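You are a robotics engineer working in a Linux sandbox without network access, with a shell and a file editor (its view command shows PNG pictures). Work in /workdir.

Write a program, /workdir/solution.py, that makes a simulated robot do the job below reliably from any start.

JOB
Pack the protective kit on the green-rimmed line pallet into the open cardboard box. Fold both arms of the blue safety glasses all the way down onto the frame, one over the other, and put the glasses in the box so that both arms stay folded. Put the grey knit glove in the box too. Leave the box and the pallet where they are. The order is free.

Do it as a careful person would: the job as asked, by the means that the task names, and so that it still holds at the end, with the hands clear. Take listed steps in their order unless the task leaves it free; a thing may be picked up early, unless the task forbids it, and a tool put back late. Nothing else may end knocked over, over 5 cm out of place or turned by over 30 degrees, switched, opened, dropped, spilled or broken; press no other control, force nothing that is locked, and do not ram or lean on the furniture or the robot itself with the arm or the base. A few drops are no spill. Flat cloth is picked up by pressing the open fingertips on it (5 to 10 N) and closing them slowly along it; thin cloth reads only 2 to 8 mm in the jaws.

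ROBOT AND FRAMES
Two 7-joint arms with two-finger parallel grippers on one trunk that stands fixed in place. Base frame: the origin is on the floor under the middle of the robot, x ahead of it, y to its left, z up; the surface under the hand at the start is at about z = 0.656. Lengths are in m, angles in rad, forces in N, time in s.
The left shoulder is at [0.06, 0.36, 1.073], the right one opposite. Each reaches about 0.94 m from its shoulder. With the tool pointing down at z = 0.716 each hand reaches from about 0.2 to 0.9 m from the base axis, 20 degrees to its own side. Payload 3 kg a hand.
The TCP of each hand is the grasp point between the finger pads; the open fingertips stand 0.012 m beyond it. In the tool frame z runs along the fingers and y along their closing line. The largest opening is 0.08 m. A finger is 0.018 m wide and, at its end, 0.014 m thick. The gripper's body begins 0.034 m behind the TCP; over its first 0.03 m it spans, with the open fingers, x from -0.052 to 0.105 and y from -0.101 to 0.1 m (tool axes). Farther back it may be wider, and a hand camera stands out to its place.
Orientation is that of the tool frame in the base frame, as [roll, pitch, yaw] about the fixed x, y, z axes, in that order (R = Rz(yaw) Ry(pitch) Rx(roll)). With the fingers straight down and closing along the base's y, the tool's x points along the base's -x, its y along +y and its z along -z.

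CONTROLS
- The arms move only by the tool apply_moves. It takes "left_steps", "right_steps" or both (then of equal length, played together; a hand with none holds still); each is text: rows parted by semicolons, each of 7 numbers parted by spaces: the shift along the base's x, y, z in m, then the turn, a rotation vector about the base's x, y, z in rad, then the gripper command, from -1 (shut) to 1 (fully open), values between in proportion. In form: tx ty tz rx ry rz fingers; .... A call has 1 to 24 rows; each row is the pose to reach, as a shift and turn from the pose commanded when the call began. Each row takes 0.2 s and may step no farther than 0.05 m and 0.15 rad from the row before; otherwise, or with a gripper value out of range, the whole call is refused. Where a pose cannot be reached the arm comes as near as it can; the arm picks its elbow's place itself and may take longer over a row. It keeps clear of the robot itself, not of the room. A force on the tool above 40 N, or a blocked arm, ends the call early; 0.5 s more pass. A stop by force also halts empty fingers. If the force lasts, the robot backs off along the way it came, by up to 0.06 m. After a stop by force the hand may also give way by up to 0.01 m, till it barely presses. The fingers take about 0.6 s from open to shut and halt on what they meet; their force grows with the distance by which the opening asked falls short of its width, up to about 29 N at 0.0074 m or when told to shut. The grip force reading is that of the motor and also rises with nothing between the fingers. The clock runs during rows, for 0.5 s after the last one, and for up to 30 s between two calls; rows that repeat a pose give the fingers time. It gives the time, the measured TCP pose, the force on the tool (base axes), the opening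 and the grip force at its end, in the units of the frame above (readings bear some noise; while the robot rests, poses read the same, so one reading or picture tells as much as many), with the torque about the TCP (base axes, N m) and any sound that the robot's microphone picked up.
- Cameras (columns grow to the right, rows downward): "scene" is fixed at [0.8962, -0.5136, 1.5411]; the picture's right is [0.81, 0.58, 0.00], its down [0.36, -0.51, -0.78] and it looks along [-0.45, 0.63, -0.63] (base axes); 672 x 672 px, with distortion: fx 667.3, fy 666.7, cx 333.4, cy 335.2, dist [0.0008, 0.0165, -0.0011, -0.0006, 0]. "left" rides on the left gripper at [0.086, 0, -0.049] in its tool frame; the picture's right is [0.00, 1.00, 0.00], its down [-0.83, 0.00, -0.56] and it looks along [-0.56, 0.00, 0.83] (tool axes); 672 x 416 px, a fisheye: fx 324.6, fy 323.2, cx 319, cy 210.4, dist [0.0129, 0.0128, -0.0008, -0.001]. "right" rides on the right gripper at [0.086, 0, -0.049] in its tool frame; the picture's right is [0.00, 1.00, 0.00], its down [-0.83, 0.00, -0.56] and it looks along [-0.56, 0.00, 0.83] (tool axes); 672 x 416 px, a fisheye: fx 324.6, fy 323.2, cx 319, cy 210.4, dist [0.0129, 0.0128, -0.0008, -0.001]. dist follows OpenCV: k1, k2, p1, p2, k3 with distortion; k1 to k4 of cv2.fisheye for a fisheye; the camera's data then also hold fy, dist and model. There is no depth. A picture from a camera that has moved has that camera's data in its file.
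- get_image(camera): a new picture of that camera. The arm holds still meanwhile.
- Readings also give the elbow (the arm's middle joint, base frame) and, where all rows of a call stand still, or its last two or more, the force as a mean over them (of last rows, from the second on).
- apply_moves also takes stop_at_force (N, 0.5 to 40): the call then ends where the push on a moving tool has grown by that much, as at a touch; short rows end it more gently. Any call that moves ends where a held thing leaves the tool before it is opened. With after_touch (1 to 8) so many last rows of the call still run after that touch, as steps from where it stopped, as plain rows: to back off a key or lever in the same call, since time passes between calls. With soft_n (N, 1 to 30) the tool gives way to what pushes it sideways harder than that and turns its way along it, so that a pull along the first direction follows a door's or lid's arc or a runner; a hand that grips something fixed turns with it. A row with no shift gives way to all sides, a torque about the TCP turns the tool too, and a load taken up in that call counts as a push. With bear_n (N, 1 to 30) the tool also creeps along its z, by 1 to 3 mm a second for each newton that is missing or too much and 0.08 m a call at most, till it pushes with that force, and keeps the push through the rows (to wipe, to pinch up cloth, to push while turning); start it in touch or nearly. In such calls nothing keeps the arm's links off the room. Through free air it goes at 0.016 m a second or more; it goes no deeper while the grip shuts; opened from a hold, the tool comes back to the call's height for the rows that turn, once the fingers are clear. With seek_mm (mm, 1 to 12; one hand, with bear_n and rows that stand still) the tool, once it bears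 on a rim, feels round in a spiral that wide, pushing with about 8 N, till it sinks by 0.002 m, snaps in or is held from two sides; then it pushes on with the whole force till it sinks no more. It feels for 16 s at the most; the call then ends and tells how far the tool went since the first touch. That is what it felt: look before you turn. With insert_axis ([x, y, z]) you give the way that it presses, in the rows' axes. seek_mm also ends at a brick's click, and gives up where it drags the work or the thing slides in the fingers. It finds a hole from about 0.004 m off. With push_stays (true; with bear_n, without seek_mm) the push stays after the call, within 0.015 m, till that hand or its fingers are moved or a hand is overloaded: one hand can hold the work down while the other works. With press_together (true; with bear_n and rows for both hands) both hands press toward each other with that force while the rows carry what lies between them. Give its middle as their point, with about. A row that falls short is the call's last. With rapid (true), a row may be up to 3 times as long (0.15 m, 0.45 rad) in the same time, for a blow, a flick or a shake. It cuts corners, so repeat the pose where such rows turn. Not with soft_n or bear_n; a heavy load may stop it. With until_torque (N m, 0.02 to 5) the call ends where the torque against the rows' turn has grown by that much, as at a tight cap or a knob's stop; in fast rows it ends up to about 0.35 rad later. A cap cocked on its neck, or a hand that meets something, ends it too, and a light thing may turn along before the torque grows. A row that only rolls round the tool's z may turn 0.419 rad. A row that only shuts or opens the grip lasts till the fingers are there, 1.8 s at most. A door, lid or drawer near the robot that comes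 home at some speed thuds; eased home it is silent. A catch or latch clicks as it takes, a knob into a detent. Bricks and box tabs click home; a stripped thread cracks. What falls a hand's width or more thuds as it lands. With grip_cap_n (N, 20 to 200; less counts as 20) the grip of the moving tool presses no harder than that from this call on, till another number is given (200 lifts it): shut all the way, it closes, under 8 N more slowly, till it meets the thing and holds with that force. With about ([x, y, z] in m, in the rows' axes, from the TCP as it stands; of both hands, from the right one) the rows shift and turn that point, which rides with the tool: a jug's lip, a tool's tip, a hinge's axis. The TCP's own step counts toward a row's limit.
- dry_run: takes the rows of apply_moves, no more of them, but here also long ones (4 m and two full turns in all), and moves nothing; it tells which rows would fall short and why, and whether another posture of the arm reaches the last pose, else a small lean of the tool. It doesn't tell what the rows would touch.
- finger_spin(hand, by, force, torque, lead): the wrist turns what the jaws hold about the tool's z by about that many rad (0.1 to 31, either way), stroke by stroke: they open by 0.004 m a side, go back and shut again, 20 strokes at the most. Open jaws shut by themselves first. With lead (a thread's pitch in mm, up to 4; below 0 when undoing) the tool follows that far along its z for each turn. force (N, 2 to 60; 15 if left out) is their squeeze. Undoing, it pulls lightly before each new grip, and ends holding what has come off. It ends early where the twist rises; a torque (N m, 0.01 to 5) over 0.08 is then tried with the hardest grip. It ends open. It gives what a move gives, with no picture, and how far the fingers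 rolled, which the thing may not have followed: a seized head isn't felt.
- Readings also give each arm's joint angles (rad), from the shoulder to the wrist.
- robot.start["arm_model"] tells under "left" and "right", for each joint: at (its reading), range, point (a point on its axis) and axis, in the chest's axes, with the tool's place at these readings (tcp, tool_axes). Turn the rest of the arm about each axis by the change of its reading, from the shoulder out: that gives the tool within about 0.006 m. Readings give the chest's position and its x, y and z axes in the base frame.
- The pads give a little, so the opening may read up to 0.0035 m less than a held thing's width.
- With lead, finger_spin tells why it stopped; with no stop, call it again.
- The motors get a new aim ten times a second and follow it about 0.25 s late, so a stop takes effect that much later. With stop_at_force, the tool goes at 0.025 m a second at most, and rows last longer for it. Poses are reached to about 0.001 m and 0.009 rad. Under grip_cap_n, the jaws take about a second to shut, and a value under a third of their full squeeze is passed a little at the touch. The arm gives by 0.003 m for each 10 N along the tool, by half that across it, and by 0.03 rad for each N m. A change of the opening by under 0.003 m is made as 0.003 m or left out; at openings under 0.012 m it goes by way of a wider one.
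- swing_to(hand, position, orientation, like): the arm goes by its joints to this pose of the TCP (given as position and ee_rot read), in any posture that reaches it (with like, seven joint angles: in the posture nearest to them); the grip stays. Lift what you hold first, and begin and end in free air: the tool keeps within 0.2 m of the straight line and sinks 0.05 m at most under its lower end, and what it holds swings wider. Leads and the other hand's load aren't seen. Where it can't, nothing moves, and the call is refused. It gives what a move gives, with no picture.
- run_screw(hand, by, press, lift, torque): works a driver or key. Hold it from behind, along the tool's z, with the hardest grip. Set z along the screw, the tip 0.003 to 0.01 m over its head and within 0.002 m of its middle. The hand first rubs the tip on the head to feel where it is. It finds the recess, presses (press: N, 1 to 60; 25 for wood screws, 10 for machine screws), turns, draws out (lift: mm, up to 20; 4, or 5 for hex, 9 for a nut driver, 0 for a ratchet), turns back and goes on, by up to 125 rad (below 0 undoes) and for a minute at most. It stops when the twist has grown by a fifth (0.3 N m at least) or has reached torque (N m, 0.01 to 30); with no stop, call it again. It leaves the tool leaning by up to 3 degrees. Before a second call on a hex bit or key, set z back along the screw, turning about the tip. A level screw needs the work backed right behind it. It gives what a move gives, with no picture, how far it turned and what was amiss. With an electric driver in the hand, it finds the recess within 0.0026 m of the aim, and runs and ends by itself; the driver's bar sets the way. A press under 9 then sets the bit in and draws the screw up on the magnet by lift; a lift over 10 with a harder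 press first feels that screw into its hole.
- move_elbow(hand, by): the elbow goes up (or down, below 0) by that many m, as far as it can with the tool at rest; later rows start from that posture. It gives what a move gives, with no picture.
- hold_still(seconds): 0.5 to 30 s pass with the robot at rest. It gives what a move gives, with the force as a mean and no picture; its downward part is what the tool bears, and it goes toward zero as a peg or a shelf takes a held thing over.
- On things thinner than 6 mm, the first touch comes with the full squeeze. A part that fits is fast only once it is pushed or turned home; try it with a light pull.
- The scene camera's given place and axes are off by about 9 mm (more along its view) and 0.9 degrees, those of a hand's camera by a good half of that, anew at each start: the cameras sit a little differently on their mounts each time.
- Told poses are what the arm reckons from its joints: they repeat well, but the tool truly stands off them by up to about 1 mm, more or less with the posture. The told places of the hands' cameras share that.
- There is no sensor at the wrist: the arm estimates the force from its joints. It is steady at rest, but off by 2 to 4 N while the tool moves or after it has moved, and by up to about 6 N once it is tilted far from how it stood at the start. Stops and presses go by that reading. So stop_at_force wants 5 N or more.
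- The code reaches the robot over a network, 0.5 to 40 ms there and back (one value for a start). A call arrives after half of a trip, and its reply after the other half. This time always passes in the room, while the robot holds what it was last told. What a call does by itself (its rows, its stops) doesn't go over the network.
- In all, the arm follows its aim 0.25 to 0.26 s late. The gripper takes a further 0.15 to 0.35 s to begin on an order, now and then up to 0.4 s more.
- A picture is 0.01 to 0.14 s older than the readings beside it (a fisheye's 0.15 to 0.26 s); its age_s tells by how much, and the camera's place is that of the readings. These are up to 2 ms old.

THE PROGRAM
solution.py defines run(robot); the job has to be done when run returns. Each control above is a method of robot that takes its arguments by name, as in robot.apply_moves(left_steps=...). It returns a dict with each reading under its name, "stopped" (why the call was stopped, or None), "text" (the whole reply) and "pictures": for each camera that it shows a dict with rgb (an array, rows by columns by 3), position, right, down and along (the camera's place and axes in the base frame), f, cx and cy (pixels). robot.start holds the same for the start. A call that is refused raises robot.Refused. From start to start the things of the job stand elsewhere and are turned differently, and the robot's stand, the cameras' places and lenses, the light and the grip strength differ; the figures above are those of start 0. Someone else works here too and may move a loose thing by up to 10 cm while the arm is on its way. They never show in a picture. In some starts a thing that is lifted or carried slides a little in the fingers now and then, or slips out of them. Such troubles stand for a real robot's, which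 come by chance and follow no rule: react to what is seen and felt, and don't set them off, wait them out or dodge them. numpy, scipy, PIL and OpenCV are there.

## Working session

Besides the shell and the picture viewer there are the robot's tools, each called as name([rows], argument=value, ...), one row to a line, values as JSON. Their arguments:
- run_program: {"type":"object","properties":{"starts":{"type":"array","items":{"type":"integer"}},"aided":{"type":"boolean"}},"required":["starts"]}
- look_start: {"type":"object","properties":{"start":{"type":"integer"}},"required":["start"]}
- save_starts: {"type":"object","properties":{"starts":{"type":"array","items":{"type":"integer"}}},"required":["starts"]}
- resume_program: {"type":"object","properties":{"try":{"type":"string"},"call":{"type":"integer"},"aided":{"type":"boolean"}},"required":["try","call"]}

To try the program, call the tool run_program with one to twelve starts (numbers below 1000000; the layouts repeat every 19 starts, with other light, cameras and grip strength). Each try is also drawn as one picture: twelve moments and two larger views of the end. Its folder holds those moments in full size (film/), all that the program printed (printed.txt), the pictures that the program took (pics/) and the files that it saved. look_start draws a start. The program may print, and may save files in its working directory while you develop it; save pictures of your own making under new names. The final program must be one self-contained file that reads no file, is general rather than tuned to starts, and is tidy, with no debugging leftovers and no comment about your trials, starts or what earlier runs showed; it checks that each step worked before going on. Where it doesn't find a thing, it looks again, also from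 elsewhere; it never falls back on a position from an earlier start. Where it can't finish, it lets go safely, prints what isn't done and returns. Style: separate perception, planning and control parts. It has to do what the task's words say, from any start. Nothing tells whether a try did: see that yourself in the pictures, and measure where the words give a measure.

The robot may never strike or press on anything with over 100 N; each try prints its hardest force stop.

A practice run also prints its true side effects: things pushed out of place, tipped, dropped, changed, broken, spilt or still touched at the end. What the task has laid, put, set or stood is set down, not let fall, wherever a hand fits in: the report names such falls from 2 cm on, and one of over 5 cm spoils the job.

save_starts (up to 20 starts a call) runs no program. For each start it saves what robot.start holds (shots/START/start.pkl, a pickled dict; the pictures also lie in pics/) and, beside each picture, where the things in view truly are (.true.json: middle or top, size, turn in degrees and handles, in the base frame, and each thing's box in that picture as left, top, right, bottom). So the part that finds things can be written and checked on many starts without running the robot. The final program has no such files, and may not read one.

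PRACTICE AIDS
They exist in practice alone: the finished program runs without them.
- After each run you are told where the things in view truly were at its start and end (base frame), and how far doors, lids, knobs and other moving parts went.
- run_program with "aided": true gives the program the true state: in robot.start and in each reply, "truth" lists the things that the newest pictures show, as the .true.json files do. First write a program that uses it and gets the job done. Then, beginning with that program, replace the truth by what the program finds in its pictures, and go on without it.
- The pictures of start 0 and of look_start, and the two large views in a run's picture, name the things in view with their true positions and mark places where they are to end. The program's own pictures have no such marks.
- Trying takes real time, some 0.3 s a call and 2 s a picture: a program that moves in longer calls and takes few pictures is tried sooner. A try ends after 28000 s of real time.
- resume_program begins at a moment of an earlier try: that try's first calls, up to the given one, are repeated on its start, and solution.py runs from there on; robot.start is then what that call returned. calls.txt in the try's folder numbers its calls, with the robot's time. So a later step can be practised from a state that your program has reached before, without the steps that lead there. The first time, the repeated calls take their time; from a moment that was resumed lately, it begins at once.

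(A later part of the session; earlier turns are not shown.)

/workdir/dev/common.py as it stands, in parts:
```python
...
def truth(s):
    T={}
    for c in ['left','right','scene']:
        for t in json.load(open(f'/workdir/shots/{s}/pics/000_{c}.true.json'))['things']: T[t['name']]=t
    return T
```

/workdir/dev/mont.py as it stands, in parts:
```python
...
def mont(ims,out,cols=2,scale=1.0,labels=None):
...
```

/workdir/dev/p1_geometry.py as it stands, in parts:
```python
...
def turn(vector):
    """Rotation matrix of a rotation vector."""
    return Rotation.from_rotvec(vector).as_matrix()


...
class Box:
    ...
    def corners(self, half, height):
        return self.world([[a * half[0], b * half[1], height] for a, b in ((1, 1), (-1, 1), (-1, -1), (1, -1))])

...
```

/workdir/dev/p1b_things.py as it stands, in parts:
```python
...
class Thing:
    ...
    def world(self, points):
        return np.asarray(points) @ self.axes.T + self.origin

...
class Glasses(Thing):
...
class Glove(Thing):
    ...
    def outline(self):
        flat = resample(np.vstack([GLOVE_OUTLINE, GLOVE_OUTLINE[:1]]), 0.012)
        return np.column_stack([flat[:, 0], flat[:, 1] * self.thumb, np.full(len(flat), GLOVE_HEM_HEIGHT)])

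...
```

```bash
cd /workdir && cat dev/p3a_arm.py dev/p3b_plans.py
```

```text
# ======================================================================================
# Planning: the arm's kinematics and body, and the search for clear tool paths
# ======================================================================================

def hand_spheres():
    """Spheres (x, y, z, radius) in the tool frame that fill the gripper's body and flange."""
    spheres = [(0, y, -0.053, 0.020) for y in np.linspace(-0.083, 0.083, 9)]
    spheres += [(0, y, -0.076, 0.031) for y in np.linspace(-0.073, 0.073, 7)]
    spheres += [(-0.038, y, z, 0.017) for y in (-0.009, 0.009) for z in (-0.056, -0.078)]
    spheres += [(0.090, 0, -0.062, 0.027), (0.062, 0, -0.080, 0.015), (0.040, 0, -0.090, 0.015)]
    spheres += [(0, 0, -0.125, 0.047), (0, 0, -0.160, 0.047), (0, 0.06, -0.125, 0.030), (0, -0.06, -0.125, 0.030)]
    return np.array(spheres)


def finger_spheres(opening):
    """Spheres in the tool frame that fill the fingers at this opening."""
    return np.array([(0, side * (opening / 2 + out), z, radius) for side in (-1, 1)
                     for out, z, radius in ((0.007, 0.003, 0.009), (0.010, -0.012, 0.011), (0.014, -0.027, 0.013))])


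class ArmModel:
    """One arm's kinematics and bulk. All methods work on many postures at once."""

    def __init__(self, model, chest):
        self.zero = np.array(model["at"])
        self.limits = np.array(model["range"])
        self.points = np.array(model["point"]) + chest
        self.axes = unit(model["axis"])
        self.tcp = np.array(model["tcp"]) + chest
        self.tool_axes = Rotation.from_matrix(np.array(model["tool_axes"]).T).as_matrix()
        self.cross = np.array([np.cross(np.eye(3), axis) for axis in self.axes])
        self.shoulder = self.points[0]
        self.link_spheres = self._link_spheres()

    def _link_spheres(self):
        """Spheres that fill the elbow, forearm and wrist, as {joint: (x, y, z, radius) rows}."""
        elbow, wrist, down = self.points[3], self.points[4], self.tool_axes[:, 2]
        ahead = self.points[6] - wrist
        ahead = unit(ahead - down * (ahead @ down))
        side = np.cross(down, ahead)
        along = self.axes[4] * np.sign(self.axes[4] @ (wrist - elbow))
        forearm = [(0.055, 0.0, 0.058), (0.082, 0.0, 0.054), (0.088, 0.05, 0.042), (0.084, 0.09, 0.042),
                   (0.072, 0.13, 0.043), (0.045, 0.17, 0.048), (0.015, 0.21, 0.058), (0.0, 0.26, 0.062),
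                   (0.0, 0.32, 0.065)]
        head = [(0.0, 0.0, 0.053), (0.045, 0.0, 0.053), (0.088, -0.035, 0.049), (0.088, 0.015, 0.049)]
        return {3: np.array([[*elbow, 0.09]]),
                4: np.array([[*(wrist + side * s - along * back), r] for s, back, r in forearm]),
                5: np.array([[*(wrist + ahead * a + down * d), r] for a, d, r in head])}

    def frames(self, joints):
        """Each link's rigid motion from the reference posture, as (rotations, shifts)."""
        rotation, shift, frames = np.eye(3)[None], np.zeros((1, 3)), []
        for point, cross, angle in zip(self.points, self.cross, (np.atleast_2d(joints) - self.zero).T):
            angle = angle[:, None, None]
            step = np.eye(3) + np.sin(angle) * cross + (1 - np.cos(angle)) * (cross @ cross)
            shift = shift + (rotation @ (point - step @ point)[..., None])[..., 0]
            rotation = rotation @ step
            frames.append((rotation, shift))
        return frames

    def tool(self, frames):
        rotation, shift = frames[6]
        return rotation @ self.tcp + shift, rotation @ self.tool_axes

    def follow(self, joints, position, orientation, rounds=3, roll=None):
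        """Move the joints to a tool pose by the least change, as the robot's controller does.

        With `roll`, the upper arm's roll joint is held at that angle instead.
        Returns the joints and how far the pose is missed.
        """
        joints = np.array(joints, float)
        if roll is not None:
            joints[:, 2] = roll
        for left in range(rounds, -1, -1):
            frames = self.frames(joints)
            tcp, axes = self.tool(frames)
            error = np.hstack([position - tcp, 0.2 * turn_between(axes, orientation)])
            if not left:
                return joints, np.linalg.norm(error, axis=1)
            spin = np.stack([r @ axis for (r, _), axis in zip(frames, self.axes)], axis=1)
            pivot = np.stack([r @ point + s for (r, s), point in zip(frames, self.points)], axis=1)
            jacobian = np.concatenate([np.cross(spin, tcp[:, None] - pivot), 0.2 * spin], axis=2)
            if roll is not None:
                jacobian[:, 2] = 0
            normal = jacobian.transpose(0, 2, 1) @ jacobian + 2e-5 * np.eye(6)
            step = (jacobian @ np.linalg.solve(normal, error[..., None]))[..., 0]
            step *= np.minimum(1, 0.4 / (np.abs(step).max(axis=1, keepdims=True) + 1e-9))
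            joints = np.clip(joints + step, *self.limits.T)

    def posture(self, position, orientation, roll=0.0):
        """The elbow-up posture, with an unflipped wrist, for each tool pose."""
        position, orientation = np.atleast_2d(position), np.reshape(orientation, (-1, 3, 3))
        seed = np.tile([0.0, 0.1, 0.0, 2.0, 0.0, 1.04, 0.0], (len(position), 1))
        seed[:, 0] = azimuth(position - self.shoulder) * np.sign(self.axes[0, 2])
        _, axes = self.tool(self.frames(seed))
        spin = turn_between(axes, orientation)[:, 2] * np.sign(self.axes[6, 2])
        middle = self.limits[6].mean()
        seed[:, 6] = np.clip(middle + wrap(spin - middle), *self.limits[6])
        return self.follow(seed, position, orientation, rounds=12, roll=roll)

    def slack(self, joints):
        """Distance from the nearest joint limit, counting a stretched elbow as one."""
        to_limits = np.minimum(joints - self.limits[:, 0], self.limits[:, 1] - joints).min(axis=1)
        return np.minimum(to_limits, joints[:, 3] - 0.5)

    def body(self, joints, extra):
        """Centres and radii of the arm's spheres; `extra` adds spheres in the tool frame."""
        frames = self.frames(joints)
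        tcp, axes = self.tool(frames)
        groups = [(spheres, *frames[joint]) for joint, spheres in self.link_spheres.items()]
        groups += [(HAND_SPHERES, axes, tcp), (extra, axes, tcp)]
        centres = [s[..., :3] @ rotation.transpose(0, 2, 1) + shift[:, None] for s, rotation, shift in groups]
        radii = [s[..., 3].reshape(-1, s.shape[-2])[0] for s, _, _ in groups]
        return np.concatenate(centres, axis=1), np.concatenate(radii)


HAND_SPHERES = hand_spheres()
NO_POINTS = np.zeros((0, 3))
WALL_GAP = 0.010            # least distance kept from the box
AMPLE_MARGIN = 0.020        # more room than this makes a path no better
HOVER_EMPTY = 0.075         # height of the TCP over the box's rim while the arm swings
HOVER_LOADED = 0.140
HOVER_REACH = 0.71          # farthest that the TCP hovers from the shoulder


@dataclass
class Path:
    """Tool poses for one hand, starting from a hover, with the posture to start in."""
    hand: str
    positions: np.ndarray
    orientations: np.ndarray
    joints: np.ndarray
    score: float

    def poses(self, start=0, stop=None):
        return list(zip(self.positions, self.orientations))[start:stop]


@dataclass
class Hold:
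    """How a thing is taken: the tool's place and heading on it, and its bulk when carried."""
    point: np.ndarray
    yaw: float
    opening: float
    widths: tuple           # what the jaws read while they hold it
    body: np.ndarray
    middle: np.ndarray
    support: float          # height of what it lies on
    release_lift: float     # how much higher it is let go than it was taken


def glasses_hold(glasses):
    """Across the left end of the frame, where the lens rises and neither arm meets the fingers."""
    return Hold(glasses.world([-0.052, 0.0, 0.021]), glasses.yaw, 0.07, (0.028, 0.055), glasses.points(),
                glasses.middle, glasses.lowest, 0.001)


def glove_hold(glove):
    """Across the wrist, short of the thumb."""
    return Hold(glove.world([0.043, 0.0, 0.017]), glove.yaw, FULL_OPENING, (0.002, 0.035), glove.points(),
                glove.middle, glove.origin[2], 0.012)


def in_tool_frame(points, position, orientation, radius):
    """Points of a carried thing as spheres that ride with the tool."""
    return np.column_stack([(points - position) @ orientation, np.full(len(points), radius)])


def distance_to(points, centres):
    return cKDTree(points).query(centres)[0] if len(points) else np.full(centres.shape[:-1], np.inf)


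class Planner:
    """Chooses tool paths that the arms can follow without touching anything but their work."""

    def __init__(self, start):
        chest = np.array(start["chest position"])
        self.arms = {hand: ArmModel(start["arm_model"][hand], chest) for hand in HANDS}
        self.box = None

    # ---- paths in general ----

    def descent(self, hand, position, hover, steps=6):
        """Positions from a hover straight down to `position`; a far hover is drawn in a little."""
        top = np.array([position[0], position[1], max(self.box.rim + hover, position[2])])
        out = (top - self.arms[hand].shoulder) * (X + Y)
        start = top - unit(out) * max(np.linalg.norm(out) - HOVER_REACH, 0)
        top[2] = max(top[2] - 0.06, position[2])
        return np.vstack([start, np.linspace(top, position, steps)])

    def rank(self, hand, positions, orientations, costs, opening, others=NO_POINTS, work=None, load=None):
        """The candidates that are reachable and clear, best first, as (index, Path).

        positions is candidates x steps x 3, with one orientation for each candidate. No part of
        the arm may touch `others`. `work` gives, for each step, the points that only the fingers
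        may touch. `load` are spheres in the tool frame that have to clear the box's walls.
        """
        arm, fingers = self.arms[hand], finger_spheres(opening)
        extra = fingers if load is None else np.vstack([fingers, load])
        tool = np.vstack([HAND_SPHERES, extra])
        at_end = tool[:, :3] @ orientations.transpose(0, 2, 1) + positions[:, -1:]
        alive = np.flatnonzero((self.box.wall_distance(at_end) - tool[:, 3]).min(axis=1) > WALL_GAP)
        if not len(alive):
            return []
        first = np.zeros((len(positions), 7))
        first[alive], _ = arm.posture(positions[alive, 0], orientations[alive])
        joints, margin = first[alive], np.full(len(alive), AMPLE_MARGIN)
        for step in range(positions.shape[1]):
            joints, miss = arm.follow(joints, positions[alive, step], orientations[alive])
            centres, radii = arm.body(joints, extra)
            body = len(radii) - len(extra)
            own = body + len(fingers)
            margin = np.min([
                margin,
                (self.box.wall_distance(centres) - radii).min(axis=1) - WALL_GAP,
                (centres[:, :body, 2] - radii[:body]).min(axis=1) - self.box.floor - 0.006,
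                (distance_to(others, centres[:, :own]) - radii[:own]).min(axis=1) - 2 * ROD_RADIUS,
                3 * ((distance_to(work[step] if work else NO_POINTS, centres[:, :body]) - radii[:body]).min(axis=1)
                     - ROD_RADIUS),
                0.1 * (arm.slack(joints) - 0.08),
                np.where(miss < 0.002, np.inf, -1)], axis=0)
            alive, joints, margin = alive[margin > 0], joints[margin > 0], margin[margin > 0]
            if not len(alive):
                return []
        paths = [(i, Path(hand, positions[i], np.repeat(orientations[i:i + 1], positions.shape[1], axis=0),
                          first[i], room - costs[i])) for i, room in zip(alive, margin)]
        return sorted(paths, key=lambda pair: -pair[1].score)

    def best(self, *arguments, **options):
        paths = self.rank(*arguments, **options)
        return paths[0][1] if paths else None

    def parking(self, hand):
        """A pose beside the work, out of the other arm's way."""
        arm = self.arms[hand]
        position = arm.shoulder + [0.32, 0.12 * np.sign(arm.shoulder[1]), 0.17]
        joints, _ = arm.posture(position, tool_down(0))
        return Path(hand, position[None], tool_down(0)[None], joints[0], 0.0)

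    # ---- looking ----

    def look(self, hand, points, yaws, lean=0.0, distance=0.34):
        """A hover from which the hand's camera sees the points, near one of `yaws` and the given lean."""
        middle = (points.min(axis=0) + points.max(axis=0)) / 2
        positions, orientations, costs = [], [], []
        for yaw, tilt, aim in product(np.arange(24) * np.pi / 12, (-0.2, 0.0, 0.2, 0.4, 0.55), (0.08, 0.25, 0.42)):
            orientation = tool_down(yaw, tilt, yaw)
            slope = CAMERA_PITCH - tilt - aim
            sight = heading(yaw) * np.sin(slope) - Z * np.cos(slope)
            eye_over_tcp = orientation @ CAMERA_IN_TOOL
            rise = max(distance * np.cos(slope), self.box.rim + HOVER_EMPTY + eye_over_tcp[2] - middle[2])
            eye = middle - sight * rise / np.cos(slope)
            unseen = np.mean(self.box.hides(eye, points) | ~self._in_sight(points - eye, orientation))
            positions.append([eye - eye_over_tcp])
            orientations.append(orientation)
            costs.append(unseen + 0.1 * np.abs(wrap(yaw - np.array(yaws))).min() + 0.15 * abs(tilt - lean) + 0.1 * aim)
        return self.best(hand, np.array(positions), np.array(orientations), costs, FULL_OPENING)

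    @staticmethod
    def _in_sight(offsets, orientation):
        sine, cosine = np.sin(CAMERA_PITCH), np.cos(CAMERA_PITCH)
        x, y, z = (offsets @ orientation @ np.array([[0, 1, 0], [-cosine, 0, -sine], [-sine, 0, cosine]]).T).T
        across = np.hypot(x, y) + 1e-9
        x, y = np.arctan2(across, z) * np.array([x, y]) / across
        return clear_of_hand(x, y + 0.03, FULL_OPENING) & (y > -0.58) & (np.abs(x) < 0.9)

    # ---- folding ----

    FOLD_START = 7          # steps of a folding path before the fingertip meets the arm
    FOLD_STEPS = 11

    def fold(self, hand, glasses, arm, others):
        """The shut fingertips come down behind one arm and sweep it round its hinge to the stop."""
        angles = np.linspace(glasses.folds[arm], FOLD_STOP, self.FOLD_STEPS)
        tips = np.array(list(product((-0.009, 0.009), (-0.014, 0.014), (FINGERTIP, 0.0))))
        leans = [(0.0, 0.0)] + list(product((0.25, 0.5, 0.7), np.arange(8) * np.pi / 4))
        positions, orientations, costs = [], [], []
        for quarter, twist, (lean, toward) in product(range(4), (0.0, -0.3, 0.3), leans):
            orientation = tool_down(glasses.yaw + quarter * np.pi / 2 + twist, lean, glasses.yaw + toward)

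            def touching(angle, gap):
                along, inward, _ = Glasses.arm_axes(arm, angle) @ glasses.axes.T
                radius = np.interp(angle, [0, FOLD_STOP], [0.078, 0.064])
                tip = glasses.world(HINGES[arm] - 0.0015 * Y) + along * radius - orientation[:, 2] * FINGERTIP
                depth = ((tips - Z * FINGERTIP) @ orientation.T @ inward).max()
                return tip - inward * (depth + ROD_RADIUS + gap)

            sweep = [touching(angle, 0.0) for angle in angles]
            positions.append(np.vstack([self.descent(hand, touching(angles[0], 0.018), HOVER_EMPTY), sweep,
                                        self.descent(hand, sweep[-1], HOVER_EMPTY, 4)[::-1][1:]]))
            orientations.append(orientation)
            costs.append(0.012 * lean + 0.012 * abs(twist) + 0.002 * (quarter % 2))
        angles = np.r_[np.full(self.FOLD_START, angles[0]), angles, np.full(4, FOLD_STOP)]
        still = np.vstack([others, resample(glasses.arm(1 - arm), 0.008)]) if glasses.folds[1 - arm] < 1.3 else others
        work = [np.vstack([resample(glasses.arm(arm, angle), 0.008), glasses.world(BROW)]) for angle in angles]
        return self.best(hand, np.array(positions), np.array(orientations), costs, 0.0, still, work)

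    # ---- carrying ----

    def takes(self, hand, hold, others):
        """The ways in which a hand can come down on a thing, leaning only about its closing line."""
        ways = list(product((0, np.pi), (0.0, -0.2, 0.2, -0.4, 0.4)))
        orientations = np.array([tool_down(hold.yaw + flip, lean, hold.yaw) for flip, lean in ways])
        positions = np.repeat(self.descent(hand, hold.point, HOVER_LOADED)[None], len(ways), axis=0)
        costs = [0.015 * abs(lean) for _, lean in ways]
        work = [hold.body] * positions.shape[1]
        return [path for _, path in self.rank(hand, positions, orientations, costs, hold.opening, others, work)]

    def put(self, take, hold, spots, costs, others):
        """The best way to set a held thing down at one of the spots: rows of x, y, support and turn."""
        spins = turn(spots[:, 3:] * Z)
        base = np.array([hold.middle[0], hold.middle[1], hold.support])
        ends = spots[:, :3] + spins @ (hold.point - base) + Z * hold.release_lift
        positions = np.array([self.descent(take.hand, end, HOVER_LOADED) for end in ends])
        load = in_tool_frame(thinned(hold.body, 40), hold.point, take.orientations[-1], 0.004)
        return self.best(take.hand, positions, spins @ take.orientations[-1], costs, hold.opening, others, load=load)

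    @staticmethod
    def laid_at(hold, spots):
        """The held thing's points as it would lie at each spot."""
        base = np.array([hold.middle[0], hold.middle[1], hold.support])
        return (hold.body - base) @ turn(spots[:, 3:] * Z).transpose(0, 2, 1) + spots[:, None, :3]

    def box_spots(self, hold, others, aside):
        """Spots on the box's floor and their costs; with `aside`, those that leave its middle free cost less."""
        grid = product(np.linspace(-0.12, 0.12, 13), np.linspace(-0.08, 0.08, 9), np.arange(12) * np.pi / 6)
        spots = np.array([[*self.box.world([x, y, BOX_FLOOR]), self.box.yaw + yaw - hold.yaw] for x, y, yaw in grid])
        laid = self.laid_at(hold, spots)
        inside = self.box.contains(laid, WALL_GAP + 0.004).all(axis=1)
        spots, laid = spots[inside], laid[inside]
        apart = distance_to(others * (X + Y), laid * (X + Y))
        costs = 0.03 * np.clip(1 - apart.min(axis=1) / 0.03, 0, 1) + 0.1 * np.mean(apart < 0.012, axis=1)
        if aside:
            costs -= 0.15 * np.linalg.norm(self.box.local(laid)[..., :2], axis=-1).min(axis=1)
        return spots, costs

    def carry(self, hands, hold, spots, costs, others):
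        """The best pair of paths that takes a thing and sets it down, or None."""
        pairs = []
        for hand in hands if len(spots) else ():
            for take in self.takes(hand, hold, others)[:4]:
                put = self.put(take, hold, spots, costs, others)
                if put is not None:
                    pairs.append((take, put))
        return max(pairs, key=lambda pair: pair[0].score + pair[1].score, default=None)

    def pack(self, hands, hold, others, aside=False):
        return self.carry(hands, hold, *self.box_spots(hold, others, aside), others)

    # ---- making room ----

    def glasses_workable(self, glasses, others):
        """Whether the glasses can be folded and packed from where they lie."""
        for arm in (LEFT_ARM, RIGHT_ARM):
            if not any(self.fold(hand, glasses, arm, others) for hand in HANDS):
                return False
            glasses = replace(glasses, folds=np.where(np.arange(2) == arm, FOLD_STOP, glasses.folds))
        hold = glasses_hold(glasses)
        return any(self.pack([hand], hold, others) for hand in HANDS[::-1])

    def roomier_places(self, glasses, bare, others):
        """Shifts that bring the glasses onto bare pallet and away from the box, the likeliest first."""
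        shifts = np.array([[x, y, 0] for x, y in product(np.arange(-0.3, 0.301, 0.025), repeat=2)])
        laid = glasses.world(LENS_EDGES) + shifts[:, None]
        room = np.minimum(bare.room_at(laid), distance_to(others, laid) - 0.03).min(axis=1)
        from_box = self.box.wall_distance(laid).min(axis=1)
        costs = 0.3 * np.linalg.norm(shifts, axis=1) - np.minimum(from_box, 0.15) - np.minimum(room, 0.04)
        order = np.argsort(costs)
        return shifts[order][room[order] > 0.015]

    SHIFT_START = 7         # steps of a shifting path down to the arm that is held

    def shift(self, hand, glasses, arm, shift, others):
        """Take the open glasses by the top of one arm, and move them low over the pallet."""
        along, inward, _ = Glasses.arm_axes(arm, glasses.folds[arm]) @ glasses.axes.T
        point = glasses.world(HINGES[arm] - 0.002 * Y) + 0.086 * along + 0.002 * inward
        over = np.linspace(point, point + shift, 5) + Z * 0.02
        track = np.vstack([self.descent(hand, point, HOVER_EMPTY), over,
                           self.descent(hand, point + shift, HOVER_EMPTY, 4)[::-1]])
        moves = np.vstack([np.zeros((self.SHIFT_START, 3)), over - point, np.tile(shift, (5, 1))])
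        if distance_to(others, glasses.points() + moves[:, None]).min() < 0.01:
            return None
        ways = list(product((-np.pi / 2, np.pi / 2), (0.0, -0.25, 0.25, -0.5, 0.5, -0.7, 0.7), (0.0, -0.25, 0.25)))
        orientations = np.array([turn(glasses.axes[:, 1] * roll) @ tool_down(glasses.yaw + side, lean, glasses.yaw + np.pi / 2)
                                 for side, lean, roll in ways])
        costs = [0.012 * abs(lean) + 0.1 * abs(roll) for _, lean, roll in ways]
        work = [glasses.points() + move for move in moves]
        return self.best(hand, np.repeat(track[None], len(ways), axis=0), orientations, costs, 0.04, others, work)

    def handover_spots(self, hold, bare, others):
        """Spots on the bare pallet from which the left hand can take a thing, and their costs."""
        grid = product(np.arange(-0.39, 0.1, 0.03), np.arange(-0.21, 0.4, 0.03), np.arange(12) * np.pi / 6)
        spots = np.array([[hold.middle[0] + x, hold.middle[1] + y, hold.support, spin] for x, y, spin in grid])
        laid = self.laid_at(hold, spots)
        room = np.minimum(bare.room_at(laid), distance_to(others, laid) - 0.03).min(axis=1)
        spots, room = spots[room > 0.015], room[room > 0.015]
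        if not len(spots):
            return spots, room
        points = self.laid_at(replace(hold, body=hold.point[None]), spots)[:, 0]
        positions = np.array([self.descent("left", point, HOVER_LOADED) for point in points])
        costs = np.full(len(spots), np.inf)
        for flip in (0, np.pi):
            orientations = np.array([tool_down(hold.yaw + spin + flip) for spin in spots[:, 3]])
            for i, path in self.rank("left", positions, orientations, -np.minimum(room, 0.04) / 2, hold.opening, others):
                costs[i] = min(costs[i], -path.score)
        return spots[np.isfinite(costs)], costs[np.isfinite(costs)]
```

View /workdir/start0/pics/000_scene.png

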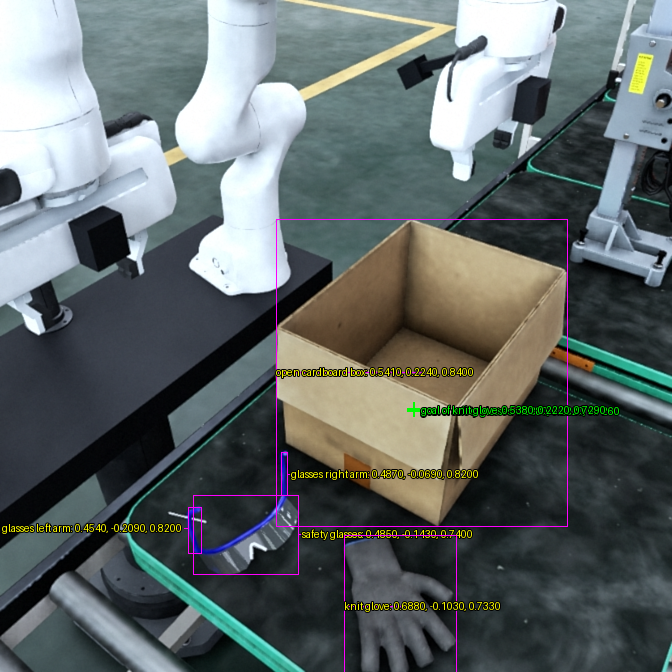

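```bash
cd /workdir && cat dev/common.py dev/mont.py dev/base0.py dev/t_plan.py dev/t_start.py && cat solution.py | head -120 && ls runs runs/006_start1 && cat shots/5/pics/000_scene.true.json | head -150 | tr -d ' \n'
```

```text
import pickle,json,sys,numpy as np,time
np.set_printoptions(suppress=True,precision=3,linewidth=200)
def start(s): return pickle.load(open(f'/workdir/shots/{s}/start.pkl','rb'))
def truth(s):
    T={}
    for c in ['left','right','scene']:
        for t in json.load(open(f'/workdir/shots/{s}/pics/000_{c}.true.json'))['things']: T[t['name']]=t
    return T
import sys,cv2,numpy as np
def mont(ims,out,cols=2,scale=1.0,labels=None):
    h=max(i.shape[0] for i in ims); w=max(i.shape[1] for i in ims)
    o=[]
    for k,i in enumerate(ims):
        c=np.zeros((h,w,3),np.uint8); c[:i.shape[0],:i.shape[1]]=i
        c=cv2.resize(c,None,fx=scale,fy=scale,interpolation=cv2.INTER_AREA if scale<1 else cv2.INTER_CUBIC)
        cv2.putText(c,str(labels[k] if labels else k),(4,16),0,0.55,(0,255,255),1); o.append(c)
    while len(o)%cols: o.append(o[0]*0)
    cv2.imwrite(out,np.vstack([np.hstack(o[i:i+cols]) for i in range(0,len(o),cols)]))
if __name__=='__main__':
    fs=sys.argv[4:]
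    mont([cv2.imread(f) for f in fs],sys.argv[1],int(sys.argv[2]),float(sys.argv[3]),[f.split('/')[-1][:-4] for f in fs])
import numpy as np, cv2, pickle, time
from scipy.spatial.transform import Rotation as Rot
def RR(rpy): return Rot.from_euler('xyz', rpy).as_matrix()
def rv(v): return Rot.from_rotvec(v).as_matrix()
def unit(v):
    v=np.asarray(v,float); return v/np.linalg.norm(v)
Z=np.array([0,0,1.])
def frame(z,x):
    z=unit(z); x=np.asarray(x,float); x=unit(x-z*(x@z)); return np.column_stack([x,np.cross(z,x),z])
def down(yaw): return frame(-Z,[-np.cos(yaw),-np.sin(yaw),0])
class Bot:
    def __init__(s,robot):
        s.r=robot; s.last=robot.start; s.g={'left':1.,'right':1.}; s.n=0; s.log=[]
    def pose(s,h): return np.array(s.last[h+'_position']), RR(s.last[h+'_ee_rot'])
    def path(s,h,poses,g=None,dl=0.03,da=0.12,**kw):
        if g is not None: s.g[h]=g
        p,R=s.pose(h); pts=[]
        for q,Q in poses:
            q=np.asarray(q,float); w=Rot.from_matrix(Q@R.T).as_rotvec()
            n=max(1,int(np.ceil(max(np.linalg.norm(q-p)/dl,np.linalg.norm(w)/da))))
            for i in range(1,n+1): pts.append((p+(q-p)*i/n, rv(w*i/n)@R))
            p,R=q,Q
        while pts:
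            p0,R0=s.pose(h); ch,pts=pts[:24],pts[24:]
            rows=';'.join(' '.join('%.5f'%v for v in [*(q-p0),*Rot.from_matrix(Q@R0.T).as_rotvec(),s.g[h]]) for q,Q in ch)
            s.last=s.r.apply_moves(**{h+'_steps':rows},**kw)
            if s.last['stopped']: print('STOP',s.last['stopped']); break
        return s.last
    def go(s,h,p,R,**kw): return s.path(h,[(p,R)],**kw)
    def grip(s,h,w,**kw):
        s.g[h]=w/0.04-1
        s.last=s.r.apply_moves(**{h+'_steps':'0 0 0 0 0 0 %.4f'%s.g[h]},**kw); return s.last
    def img(s,c,tag=''):
        r=s.r.get_image(camera=c); s.rep=r
        s.log.append((tag,c,r['pictures'][c],r.get('truth'),{k:v for k,v in s.last.items() if k not in('pictures','text')}))
        return r['pictures'][c]
    def save(s): pickle.dump(s.log,open('log.pkl','wb'))
def truth(rep): return {t['name']:t for t in rep.get('truth',[])}
def look_pose(target,along,dist,xhint):
    # tool pose whose camera looks along 'along' at target from dist
    a=unit(along); d=np.asarray(xhint,float); d=unit(d-a*(d@a))
    Ct=np.column_stack([[0,1,0],[-0.8279,0,-0.561],[-0.561,0,0.8279]])
    R=np.column_stack([np.cross(d,a),d,a])@Ct.T
    return np.asarray(target)-a*dist-R@np.array([0.086,0,-0.049]),R
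from common import *
exec(''.join(open(f'dev/{f}.py').read() for f in('p1_geometry','p1b_things','p2a_view','p2b_find','p3a_arm','p3b_plans')))
def sc(p): return '  --' if p is None else '%4.0f'%(p.score*1000)
for s in (map(int,sys.argv[1:]) if sys.argv[1:] else range(19)):
    d=start(s); T=truth(s); c=T['open carton']; P=Planner(d); P.box=Box(np.array([*c['top'][:2],0.72]),np.radians(c['yaw']))
    g=T['safety glasses']; G=Glasses(np.array([*g['centre'][:2],0.72]),turn(Z*np.radians(g['yaw'])))
    gl=Glove(np.r_[np.array(T['knit glove']['centre'][:2])+[-.0755,.0555],.72],turn(Z*np.radians(-38.5)))
    t0=time.time(); line=f'{s:2d} foldL '+''.join(sc(P.fold(h,G,0,gl.points())) for h in HANDS)
    line+=' R'+''.join(sc(P.fold(h,replace(G,folds=np.array([FOLD_STOP,0])),1,gl.points())) for h in HANDS); t1=time.time()
    F=replace(G,folds=np.array([FOLD_STOP]*2)); H=glasses_hold(F); line+=' | take'+''.join(sc((P.takes(h,H,gl.points())+[None])[0]) for h in HANDS)+' put'
    pr=[P.pack([h],H,gl.points(),True) for h in HANDS]; line+=''.join(sc(p and p[1]) for p in pr); t2=time.time()
    pr=max([p for p in pr if p],key=lambda p:p[0].score+p[1].score,default=None); oth=NO_POINTS
    if pr: oth=(H.body-H.point)@pr[0].orientations[-1]@pr[1].orientations[-1].T+pr[1].positions[-1]
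    H=glove_hold(gl); line+=' | glove take'+''.join(sc((P.takes(h,H,oth)+[None])[0]) for h in HANDS)+' put'+''.join(sc(p and p[1]) for p in [P.pack([h],H,oth) for h in HANDS])
    line+=' alone'+''.join(sc(p and p[1]) for p in [P.pack([h],H,NO_POINTS) for h in HANDS])
    line+=' | pinch'+''.join(sc(P.shift(h,G,a,np.zeros(3),gl.points())) for h in HANDS for a in(0,1))
    print(line,'t %.1f %.1f'%(t1-t0,t2-t1))
from common import *
from mont import mont
exec(''.join(open(f'dev/{f}.py').read() for f in('p1_geometry','p1b_things','p2a_view','p2b_find')))
for s in (map(int,sys.argv[1:]) if sys.argv[1:] else range(19)):
    d=start(s); T=truth(s); V=[View(Camera(p),p) for c,p in d['pictures'].items()]
    t0=time.time(); near=spot_colour(V,cardboard_mask,0.72+0.15,0.25); box=fit_box(V,near,0.72,0.008); t1=time.time()
    c=T['open carton']; g=spot_colour(V,frame_mask,0.76,0.09)
    out=[]
    for v in V:
        gl=find_glove(v,0.72,box)
        out.append(None if gl is None else (((gl.origin-T['knit glove']['centre'])[:2]+[.0755,-.0555])*1000).round().tolist()+[round(np.degrees(gl.yaw)),gl.thumb])
    print(s,'box',((box.origin[:2]-c['top'][:2])*1000).round(),round(np.degrees(wrap(2*(box.yaw-np.radians(c['yaw'])))/2),1),'gl',((g-T['safety glasses']['centre'])[:2]*1000).round(),out,'%.1f %.1f'%(t1-t0,time.time()-t1))
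import numpy as np, cv2, pickle, time
from scipy.spatial.transform import Rotation as Rot
def RR(rpy): return Rot.from_euler('xyz', rpy).as_matrix()
def rv(v): return Rot.from_rotvec(v).as_matrix()
def unit(v):
    v=np.asarray(v,float); return v/np.linalg.norm(v)
Z=np.array([0,0,1.])
def frame(z,x):
    z=unit(z); x=np.asarray(x,float); x=unit(x-z*(x@z)); return np.column_stack([x,np.cross(z,x),z])
def down(yaw): return frame(-Z,[-np.cos(yaw),-np.sin(yaw),0])
class Bot:
    def __init__(s,robot):
        s.r=robot; s.last=robot.start; s.g={'left':1.,'right':1.}; s.n=0; s.log=[]
    def pose(s,h): return np.array(s.last[h+'_position']), RR(s.last[h+'_ee_rot'])
    def path(s,h,poses,g=None,dl=0.03,da=0.12,**kw):
        if g is not None: s.g[h]=g
        p,R=s.pose(h); pts=[]
        for q,Q in poses:
            q=np.asarray(q,float); w=Rot.from_matrix(Q@R.T).as_rotvec()
            n=max(1,int(np.ceil(max(np.linalg.norm(q-p)/dl,np.linalg.norm(w)/da))))
            for i in range(1,n+1): pts.append((p+(q-p)*i/n, rv(w*i/n)@R))
            p,R=q,Q
        while pts:
            p0,R0=s.pose(h); ch,pts=pts[:24],pts[24:]
            rows=';'.join(' '.join('%.5f'%v for v in [*(q-p0),*Rot.from_matrix(Q@R0.T).as_rotvec(),s.g[h]]) for q,Q in ch)
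            s.last=s.r.apply_moves(**{h+'_steps':rows},**kw)
            if s.last['stopped']: print('STOP',s.last['stopped']); break
        return s.last
    def go(s,h,p,R,**kw): return s.path(h,[(p,R)],**kw)
    def grip(s,h,w,**kw):
        s.g[h]=w/0.04-1
        s.last=s.r.apply_moves(**{h+'_steps':'0 0 0 0 0 0 %.4f'%s.g[h]},**kw); return s.last
    def img(s,c,tag=''):
        r=s.r.get_image(camera=c); s.rep=r
        s.log.append((tag,c,r['pictures'][c],r.get('truth'),{k:v for k,v in s.last.items() if k not in('pictures','text')}))
        return r['pictures'][c]
    def save(s): pickle.dump(s.log,open('log.pkl','wb'))
def truth(rep): return {t['name']:t for t in rep.get('truth',[])}
def look_pose(target,along,dist,xhint):
    # tool pose whose camera looks along 'along' at target from dist
    a=unit(along); d=np.asarray(xhint,float); d=unit(d-a*(d@a))
    Ct=np.column_stack([[0,1,0],[-0.8279,0,-0.561],[-0.561,0,0.8279]])
    R=np.column_stack([np.cross(d,a),d,a])@Ct.T
    return np.asarray(target)-a*dist-R@np.array([0.086,0,-0.049]),R
def st(b,tag=''):
    b.img('scene',tag); T=truth(b.rep); g=T.get('safety glasses')
    print(tag,g and (g['centre'],g['yaw'],g['tilt']),[ T[n]['now'] for n in('glasses left arm','glasses right arm') if n in T],b.last['right_position'][2],b.last['right_gripper_width']); return g
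def sg(b,tag=''):
    b.img('scene',tag); T=truth(b.rep); g=T.get('knit glove')
    print(tag,g and (g['centre'],g['top_z'],[c[2] for c in g['corners']]),b.last['right_wrist_force'],b.last['right_position'][2],b.last['right_gripper_width'],b.last['right_finger_force'])
def run(robot):
    b=Bot(robot); T=truth(robot.start); g=T['safety glasses']
    def fr(g):
        c=np.array(g['centre']); c[2]=0.72; y=np.radians(g['yaw']); G=rv(Z*y); return (lambda *p: c+G@np.array(p)),y
    W,y=fr(g)
    def arc(sg,v,angs,R,r=0.075):
        out=[]
        for a in angs:
            t=np.radians(a)
            e=np.array([-0.072+r*np.sin(t)-0.003*np.cos(t),0.041+r*np.cos(t)+0.003*np.sin(t)])
            out.append((W(sg*(e[0]-0.009),v,e[1]+0.012),R))
        return out
    R=down(y-np.pi/2); b.g['right']=0
    b.path('right',[(W(0.071,0.02,0.25),R),(W(0.071,0.02,0.13),R)]); st(b,'at temple'); b.img('right')
    b.grip('right',0); st(b,'shut'); b.img('right')
    b.go('right',W(0.071,0.02,0.14),R,dl=0.005); st(b,'up'); b.go('right',W(0.071,-0.03,0.14),rv(Z*0.3)@R,dl=0.01); st(b,'over')
    b.go('right',W(0.071,-0.03,0.13),rv(Z*0.3)@R,dl=0.005); b.grip('right',0.04); b.go('right',W(0.071,-0.03,0.25),R); W,y=fr(st(b,'rel'))
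    R=down(y)
    b.path('right',[(W(-0.1,0.013,0.25),R),(W(-0.1,0.013,0.128),R)],g=-1)
    b.path('right',arc(1,.013,list(range(-5,86,5))+[88],R),dl=0.007); W,y=fr(st(b))
    R2=down(y-np.pi)
    b.path('right',[(W(-0.02,0.013,0.2),R),(W(0.0,0.013,0.2),down(y-1.57)),(W(0.0,0.013,0.2),R2),(W(0.1,0.021,0.2),R2),(W(0.1,0.021,0.128),R2)])
    b.path('right',arc(-1,.021,list(range(-5,86,5))+[88],R2),dl=0.007); W,y=fr(st(b))
    b.path('right',[(W(0,0,0.1),R2),(W(0,0,0.1),down(y-1.57)),(W(-0.05,0,0.1),R)]); b.grip('right',0.07); b.img('right')
    for u,w in((-0.05,0.019),(-0.058,0.026)):
        b.go('right',W(u,0,0.1),R); b.go('right',W(u,0,w),R,dl=0.01); b.grip('right',0); st(b,'shut'); b.img('right')
        b.go('right',W(u,0,0.2),R,dl=0.02); st(b,'up'); b.img('right')
        b.go('right',W(u,0,w+0.001),R,dl=0.01); b.grip('right',0.06); b.go('right',W(u,0,0.15),R); W,y=fr(st(b,'put')); b.grip('right',0.07)
    c=np.array(T['knit glove']['centre'])+[-0.0755,0.0555,0]; c[2]=0.72; a=np.radians(-41); R=down(a)
    for s in(0.055,):
        q=c+s*np.array([np.cos(a),np.sin(a),0])
        b.path('right',[(q+Z*0.18,R)],g=1); b.img('right'); sg(b)
        b.go('right',q+Z*0.016,R,dl=0.015); sg(b,'down')
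        b.grip('right',0); sg(b,'shut'); b.img('right')
        for h in (0.06,0.15,0.25):
            b.go('right',q+Z*h,R,dl=0.015); sg(b,'lift')
        b.img('right')
        for h in (0.08,0.05,0.025):
            b.go('right',q+Z*h,R,dl=0.015); sg(b,'lower')
        b.grip('right',0.08); sg(b,'open'); b.go('right',q+Z*0.2,R); sg(b); b.img('right')
    b.save()
runs:
002_start0
003_start0
004_start0
005_start0
006_start1

runs/006_start1:
calls.txt
film
film.png
log.pkl
pics
printed.txt
solution.py
{"time_s":0.0,"things":[{"name":"glassesleftarm","centre":[0.622,-0.096,0.82],"moves":"turns","axis":[0.25,-0.97,0.0],"pivot":[0.623,-0.1,0.761],"now":0.0,"shut_open":[0.0,88.0],"box":[263,423,274,481]},{"name":"glassesrightarm","centre":[0.485,-0.139,0.82],"moves":"turns","axis":[-0.25,0.97,0.0],"pivot":[0.486,-0.143,0.761],"now":0.0,"shut_open":[0.0,88.0],"box":[219,372,234,424]},{"name":"safetyglasses","centre":[0.55,-0.103,0.74],"size":[0.144,0.045,0.04],"yaw":-166.0,"tilt":0,"foot_top_z":[0.72,0.76],"box":[225,418,283,486]},{"name":"opencarton","top":[0.59,0.152,0.726],"size":[0.361,0.271],"yaw":168.0},{"name":"knitglove","centre":[0.738,-0.153,0.733],"corners":[[0.681,-0.077,0.735],[0.644,-0.118,0.731],[0.756,-0.246,0.728],[0.831,-0.156,0.736]],"top_z":0.749,"box":[188,502,295,613]},{"name":"opencardboardbox","centre":[0.589,0.155,0.84],"size":[0.408,0.317,0.24],"yaw":168.0,"tilt":0,"foot_top_z":[0.72,0.96],"box":[312,265,539,544]}]}
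```

```bash
cd /workdir && cat > dev/t_lay.py <<'E'
from common import *
from mont import mont
exec(''.join(open(f'dev/{f}.py').read() for f in('p1_geometry','p1b_things')))
ims=[]
def px(p): return np.rint(np.column_stack([(0.55-p[:,1])*320,(1.05-p[:,0])*320])).astype(np.int32)
for s in range(19):
    T=truth(s); c=T['open carton']; B=Box(np.array([*c['top'][:2],0.72]),np.radians(c['yaw']))
    g=T['safety glasses']; G=Glasses(np.array([*g['centre'][:2],0.72]),turn(Z*np.radians(g['yaw'])))
    gl=Glove(np.r_[np.array(T['knit glove']['centre'][:2])+[-.0755,.0555],.72],turn(Z*np.radians(-38.5)))
    im=np.full((290,310,3),60,np.uint8)
    cv2.polylines(im,[px(B.corners(BOX_FLAPS,0)),px(B.corners(BOX_INNER,0))],True,(80,160,220),1)
    cv2.polylines(im,[px(gl.world(gl.outline()))],True,(200,200,200),1)
    cv2.polylines(im,[px(G.world(BROW))],False,(255,100,50),2); cv2.polylines(im,[px(G.world(LENS_EDGES[:12]))],False,(255,255,255),1)
    cv2.circle(im,tuple(px(G.world(HINGES))[0]),3,(0,0,255),-1)
    for y in(-.36,.36): cv2.circle(im,tuple(px(np.array([[.06,y,0]]))[0]),int(.71*320),(0,120,0),1)
    ims.append(im)
mont(ims,'tmp/lay.png',5)
E
python dev/t_lay.py; python dev/t_plan.py
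```

```text
 0 foldL   17  12 R   2 -13 | take  20  20 put  16  23 | glove take   9   2 put -35 -46 alone  19  13 | pinch  20  --  20  -- t 0.8 0.6
 1 foldL   17  12 R  20  15 | take  20  20 put  --  18 | glove take  20  -- put  --  -- alone  --  -- | pinch  20  20  20  20 t 0.8 0.5
 2 foldL   10   6 R  18  17 | take  --  -- put  --  -- | glove take  20  17 put  10  20 alone  10  20 | pinch  20  20  -0  18 t 0.8 0.1
 3 foldL   17  17 R  12  -3 | take  20  20 put  --  16 | glove take  20  -- put  --  -- alone  --  -- | pinch  20   8  20 -24 t 0.8 0.5
 4 foldL    8  11 R   1   1 | take  17  10 put  22  23 | glove take  20   7 put   3 -11 alone  11  20 | pinch  13   8  20   8 t 0.7 0.5
 5 foldL    5  -- R  18  17 | take  --  -- put  --  -- | glove take  --  -- put  --  -- alone  --  -- | pinch  17  20 -22  20 t 0.8 0.1
 6 foldL   17  -- R  20  20 | take  20  17 put  --  22 | glove take  13  -- put  --  -- alone  --  -- | pinch  20  20   8  20 t 0.9 0.5
 7 foldL   11  17 R  15  20 | take  16  16 put  21  22 | glove take  20  -- put   6  -- alone  17  -- | pinch  13  10  20  20 t 0.9 0.6
 8 foldL   17  10 R  20  20 | take  20  17 put   7  19 | glove take  20  -4 put   2 -29 alone   7  19 | pinch  20  20   8  20 t 0.9 0.5
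 9 foldL   17  17 R  17  20 | take  20  20 put  22  26 | glove take  16  -- put  15  -- alone  16  -- | pinch  20  20  20  20 t 0.9 0.8
10 foldL   --  -- R  20  17 | take  20  -- put   7  -- | glove take  19  -- put -45  -- alone  14  -- | pinch  --  20  --  20 t 0.8 0.2
11 foldL   -7   2 R  -8 -12 | take   8  13 put  20  22 | glove take  20  10 put -33 -12 alone   8  20 | pinch  -2  --  -2  -- t 0.7 0.7
12 foldL  -10  -- R  14  12 | take  --  -- put  --  -- | glove take  20  20 put  --  20 alone  --  20 | pinch  --  20  --  20 t 0.7 0.1
13 foldL   17  12 R   9   6 | take  20  20 put  --  26 | glove take  20  -- put  --  -- alone  --  -- | pinch  20  -5  20  -5 t 0.8 0.5
14 foldL   17   7 R  15  20 | take  20  20 put  22  26 | glove take  20  -- put   1  -- alone  11  -- | pinch  20  15   8  20 t 1.0 0.7
15 foldL   17  17 R  20  17 | take   3   3 put  --  26 | glove take  20  -- put  --  -- alone  --  -- | pinch  20  20  20  20 t 1.0 0.7
16 foldL   16  17 R  20  20 | take  20  20 put  --  24 | glove take  20  20 put -61 -31 alone   0  20 | pinch  20  20  20  20 t 1.1 0.7
17 foldL   17  17 R  10  -1 | take  20  20 put  --  25 | glove take  20  20 put  -- -32 alone  --  20 | pinch  20   1  20 -25 t 0.8 0.7
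18 foldL   17  17 R  20  20 | take  20  20 put  --  12 | glove take  17  -- put  --  -- alone  --  -- | pinch  20  20  20  20 t 1.1 0.6
```

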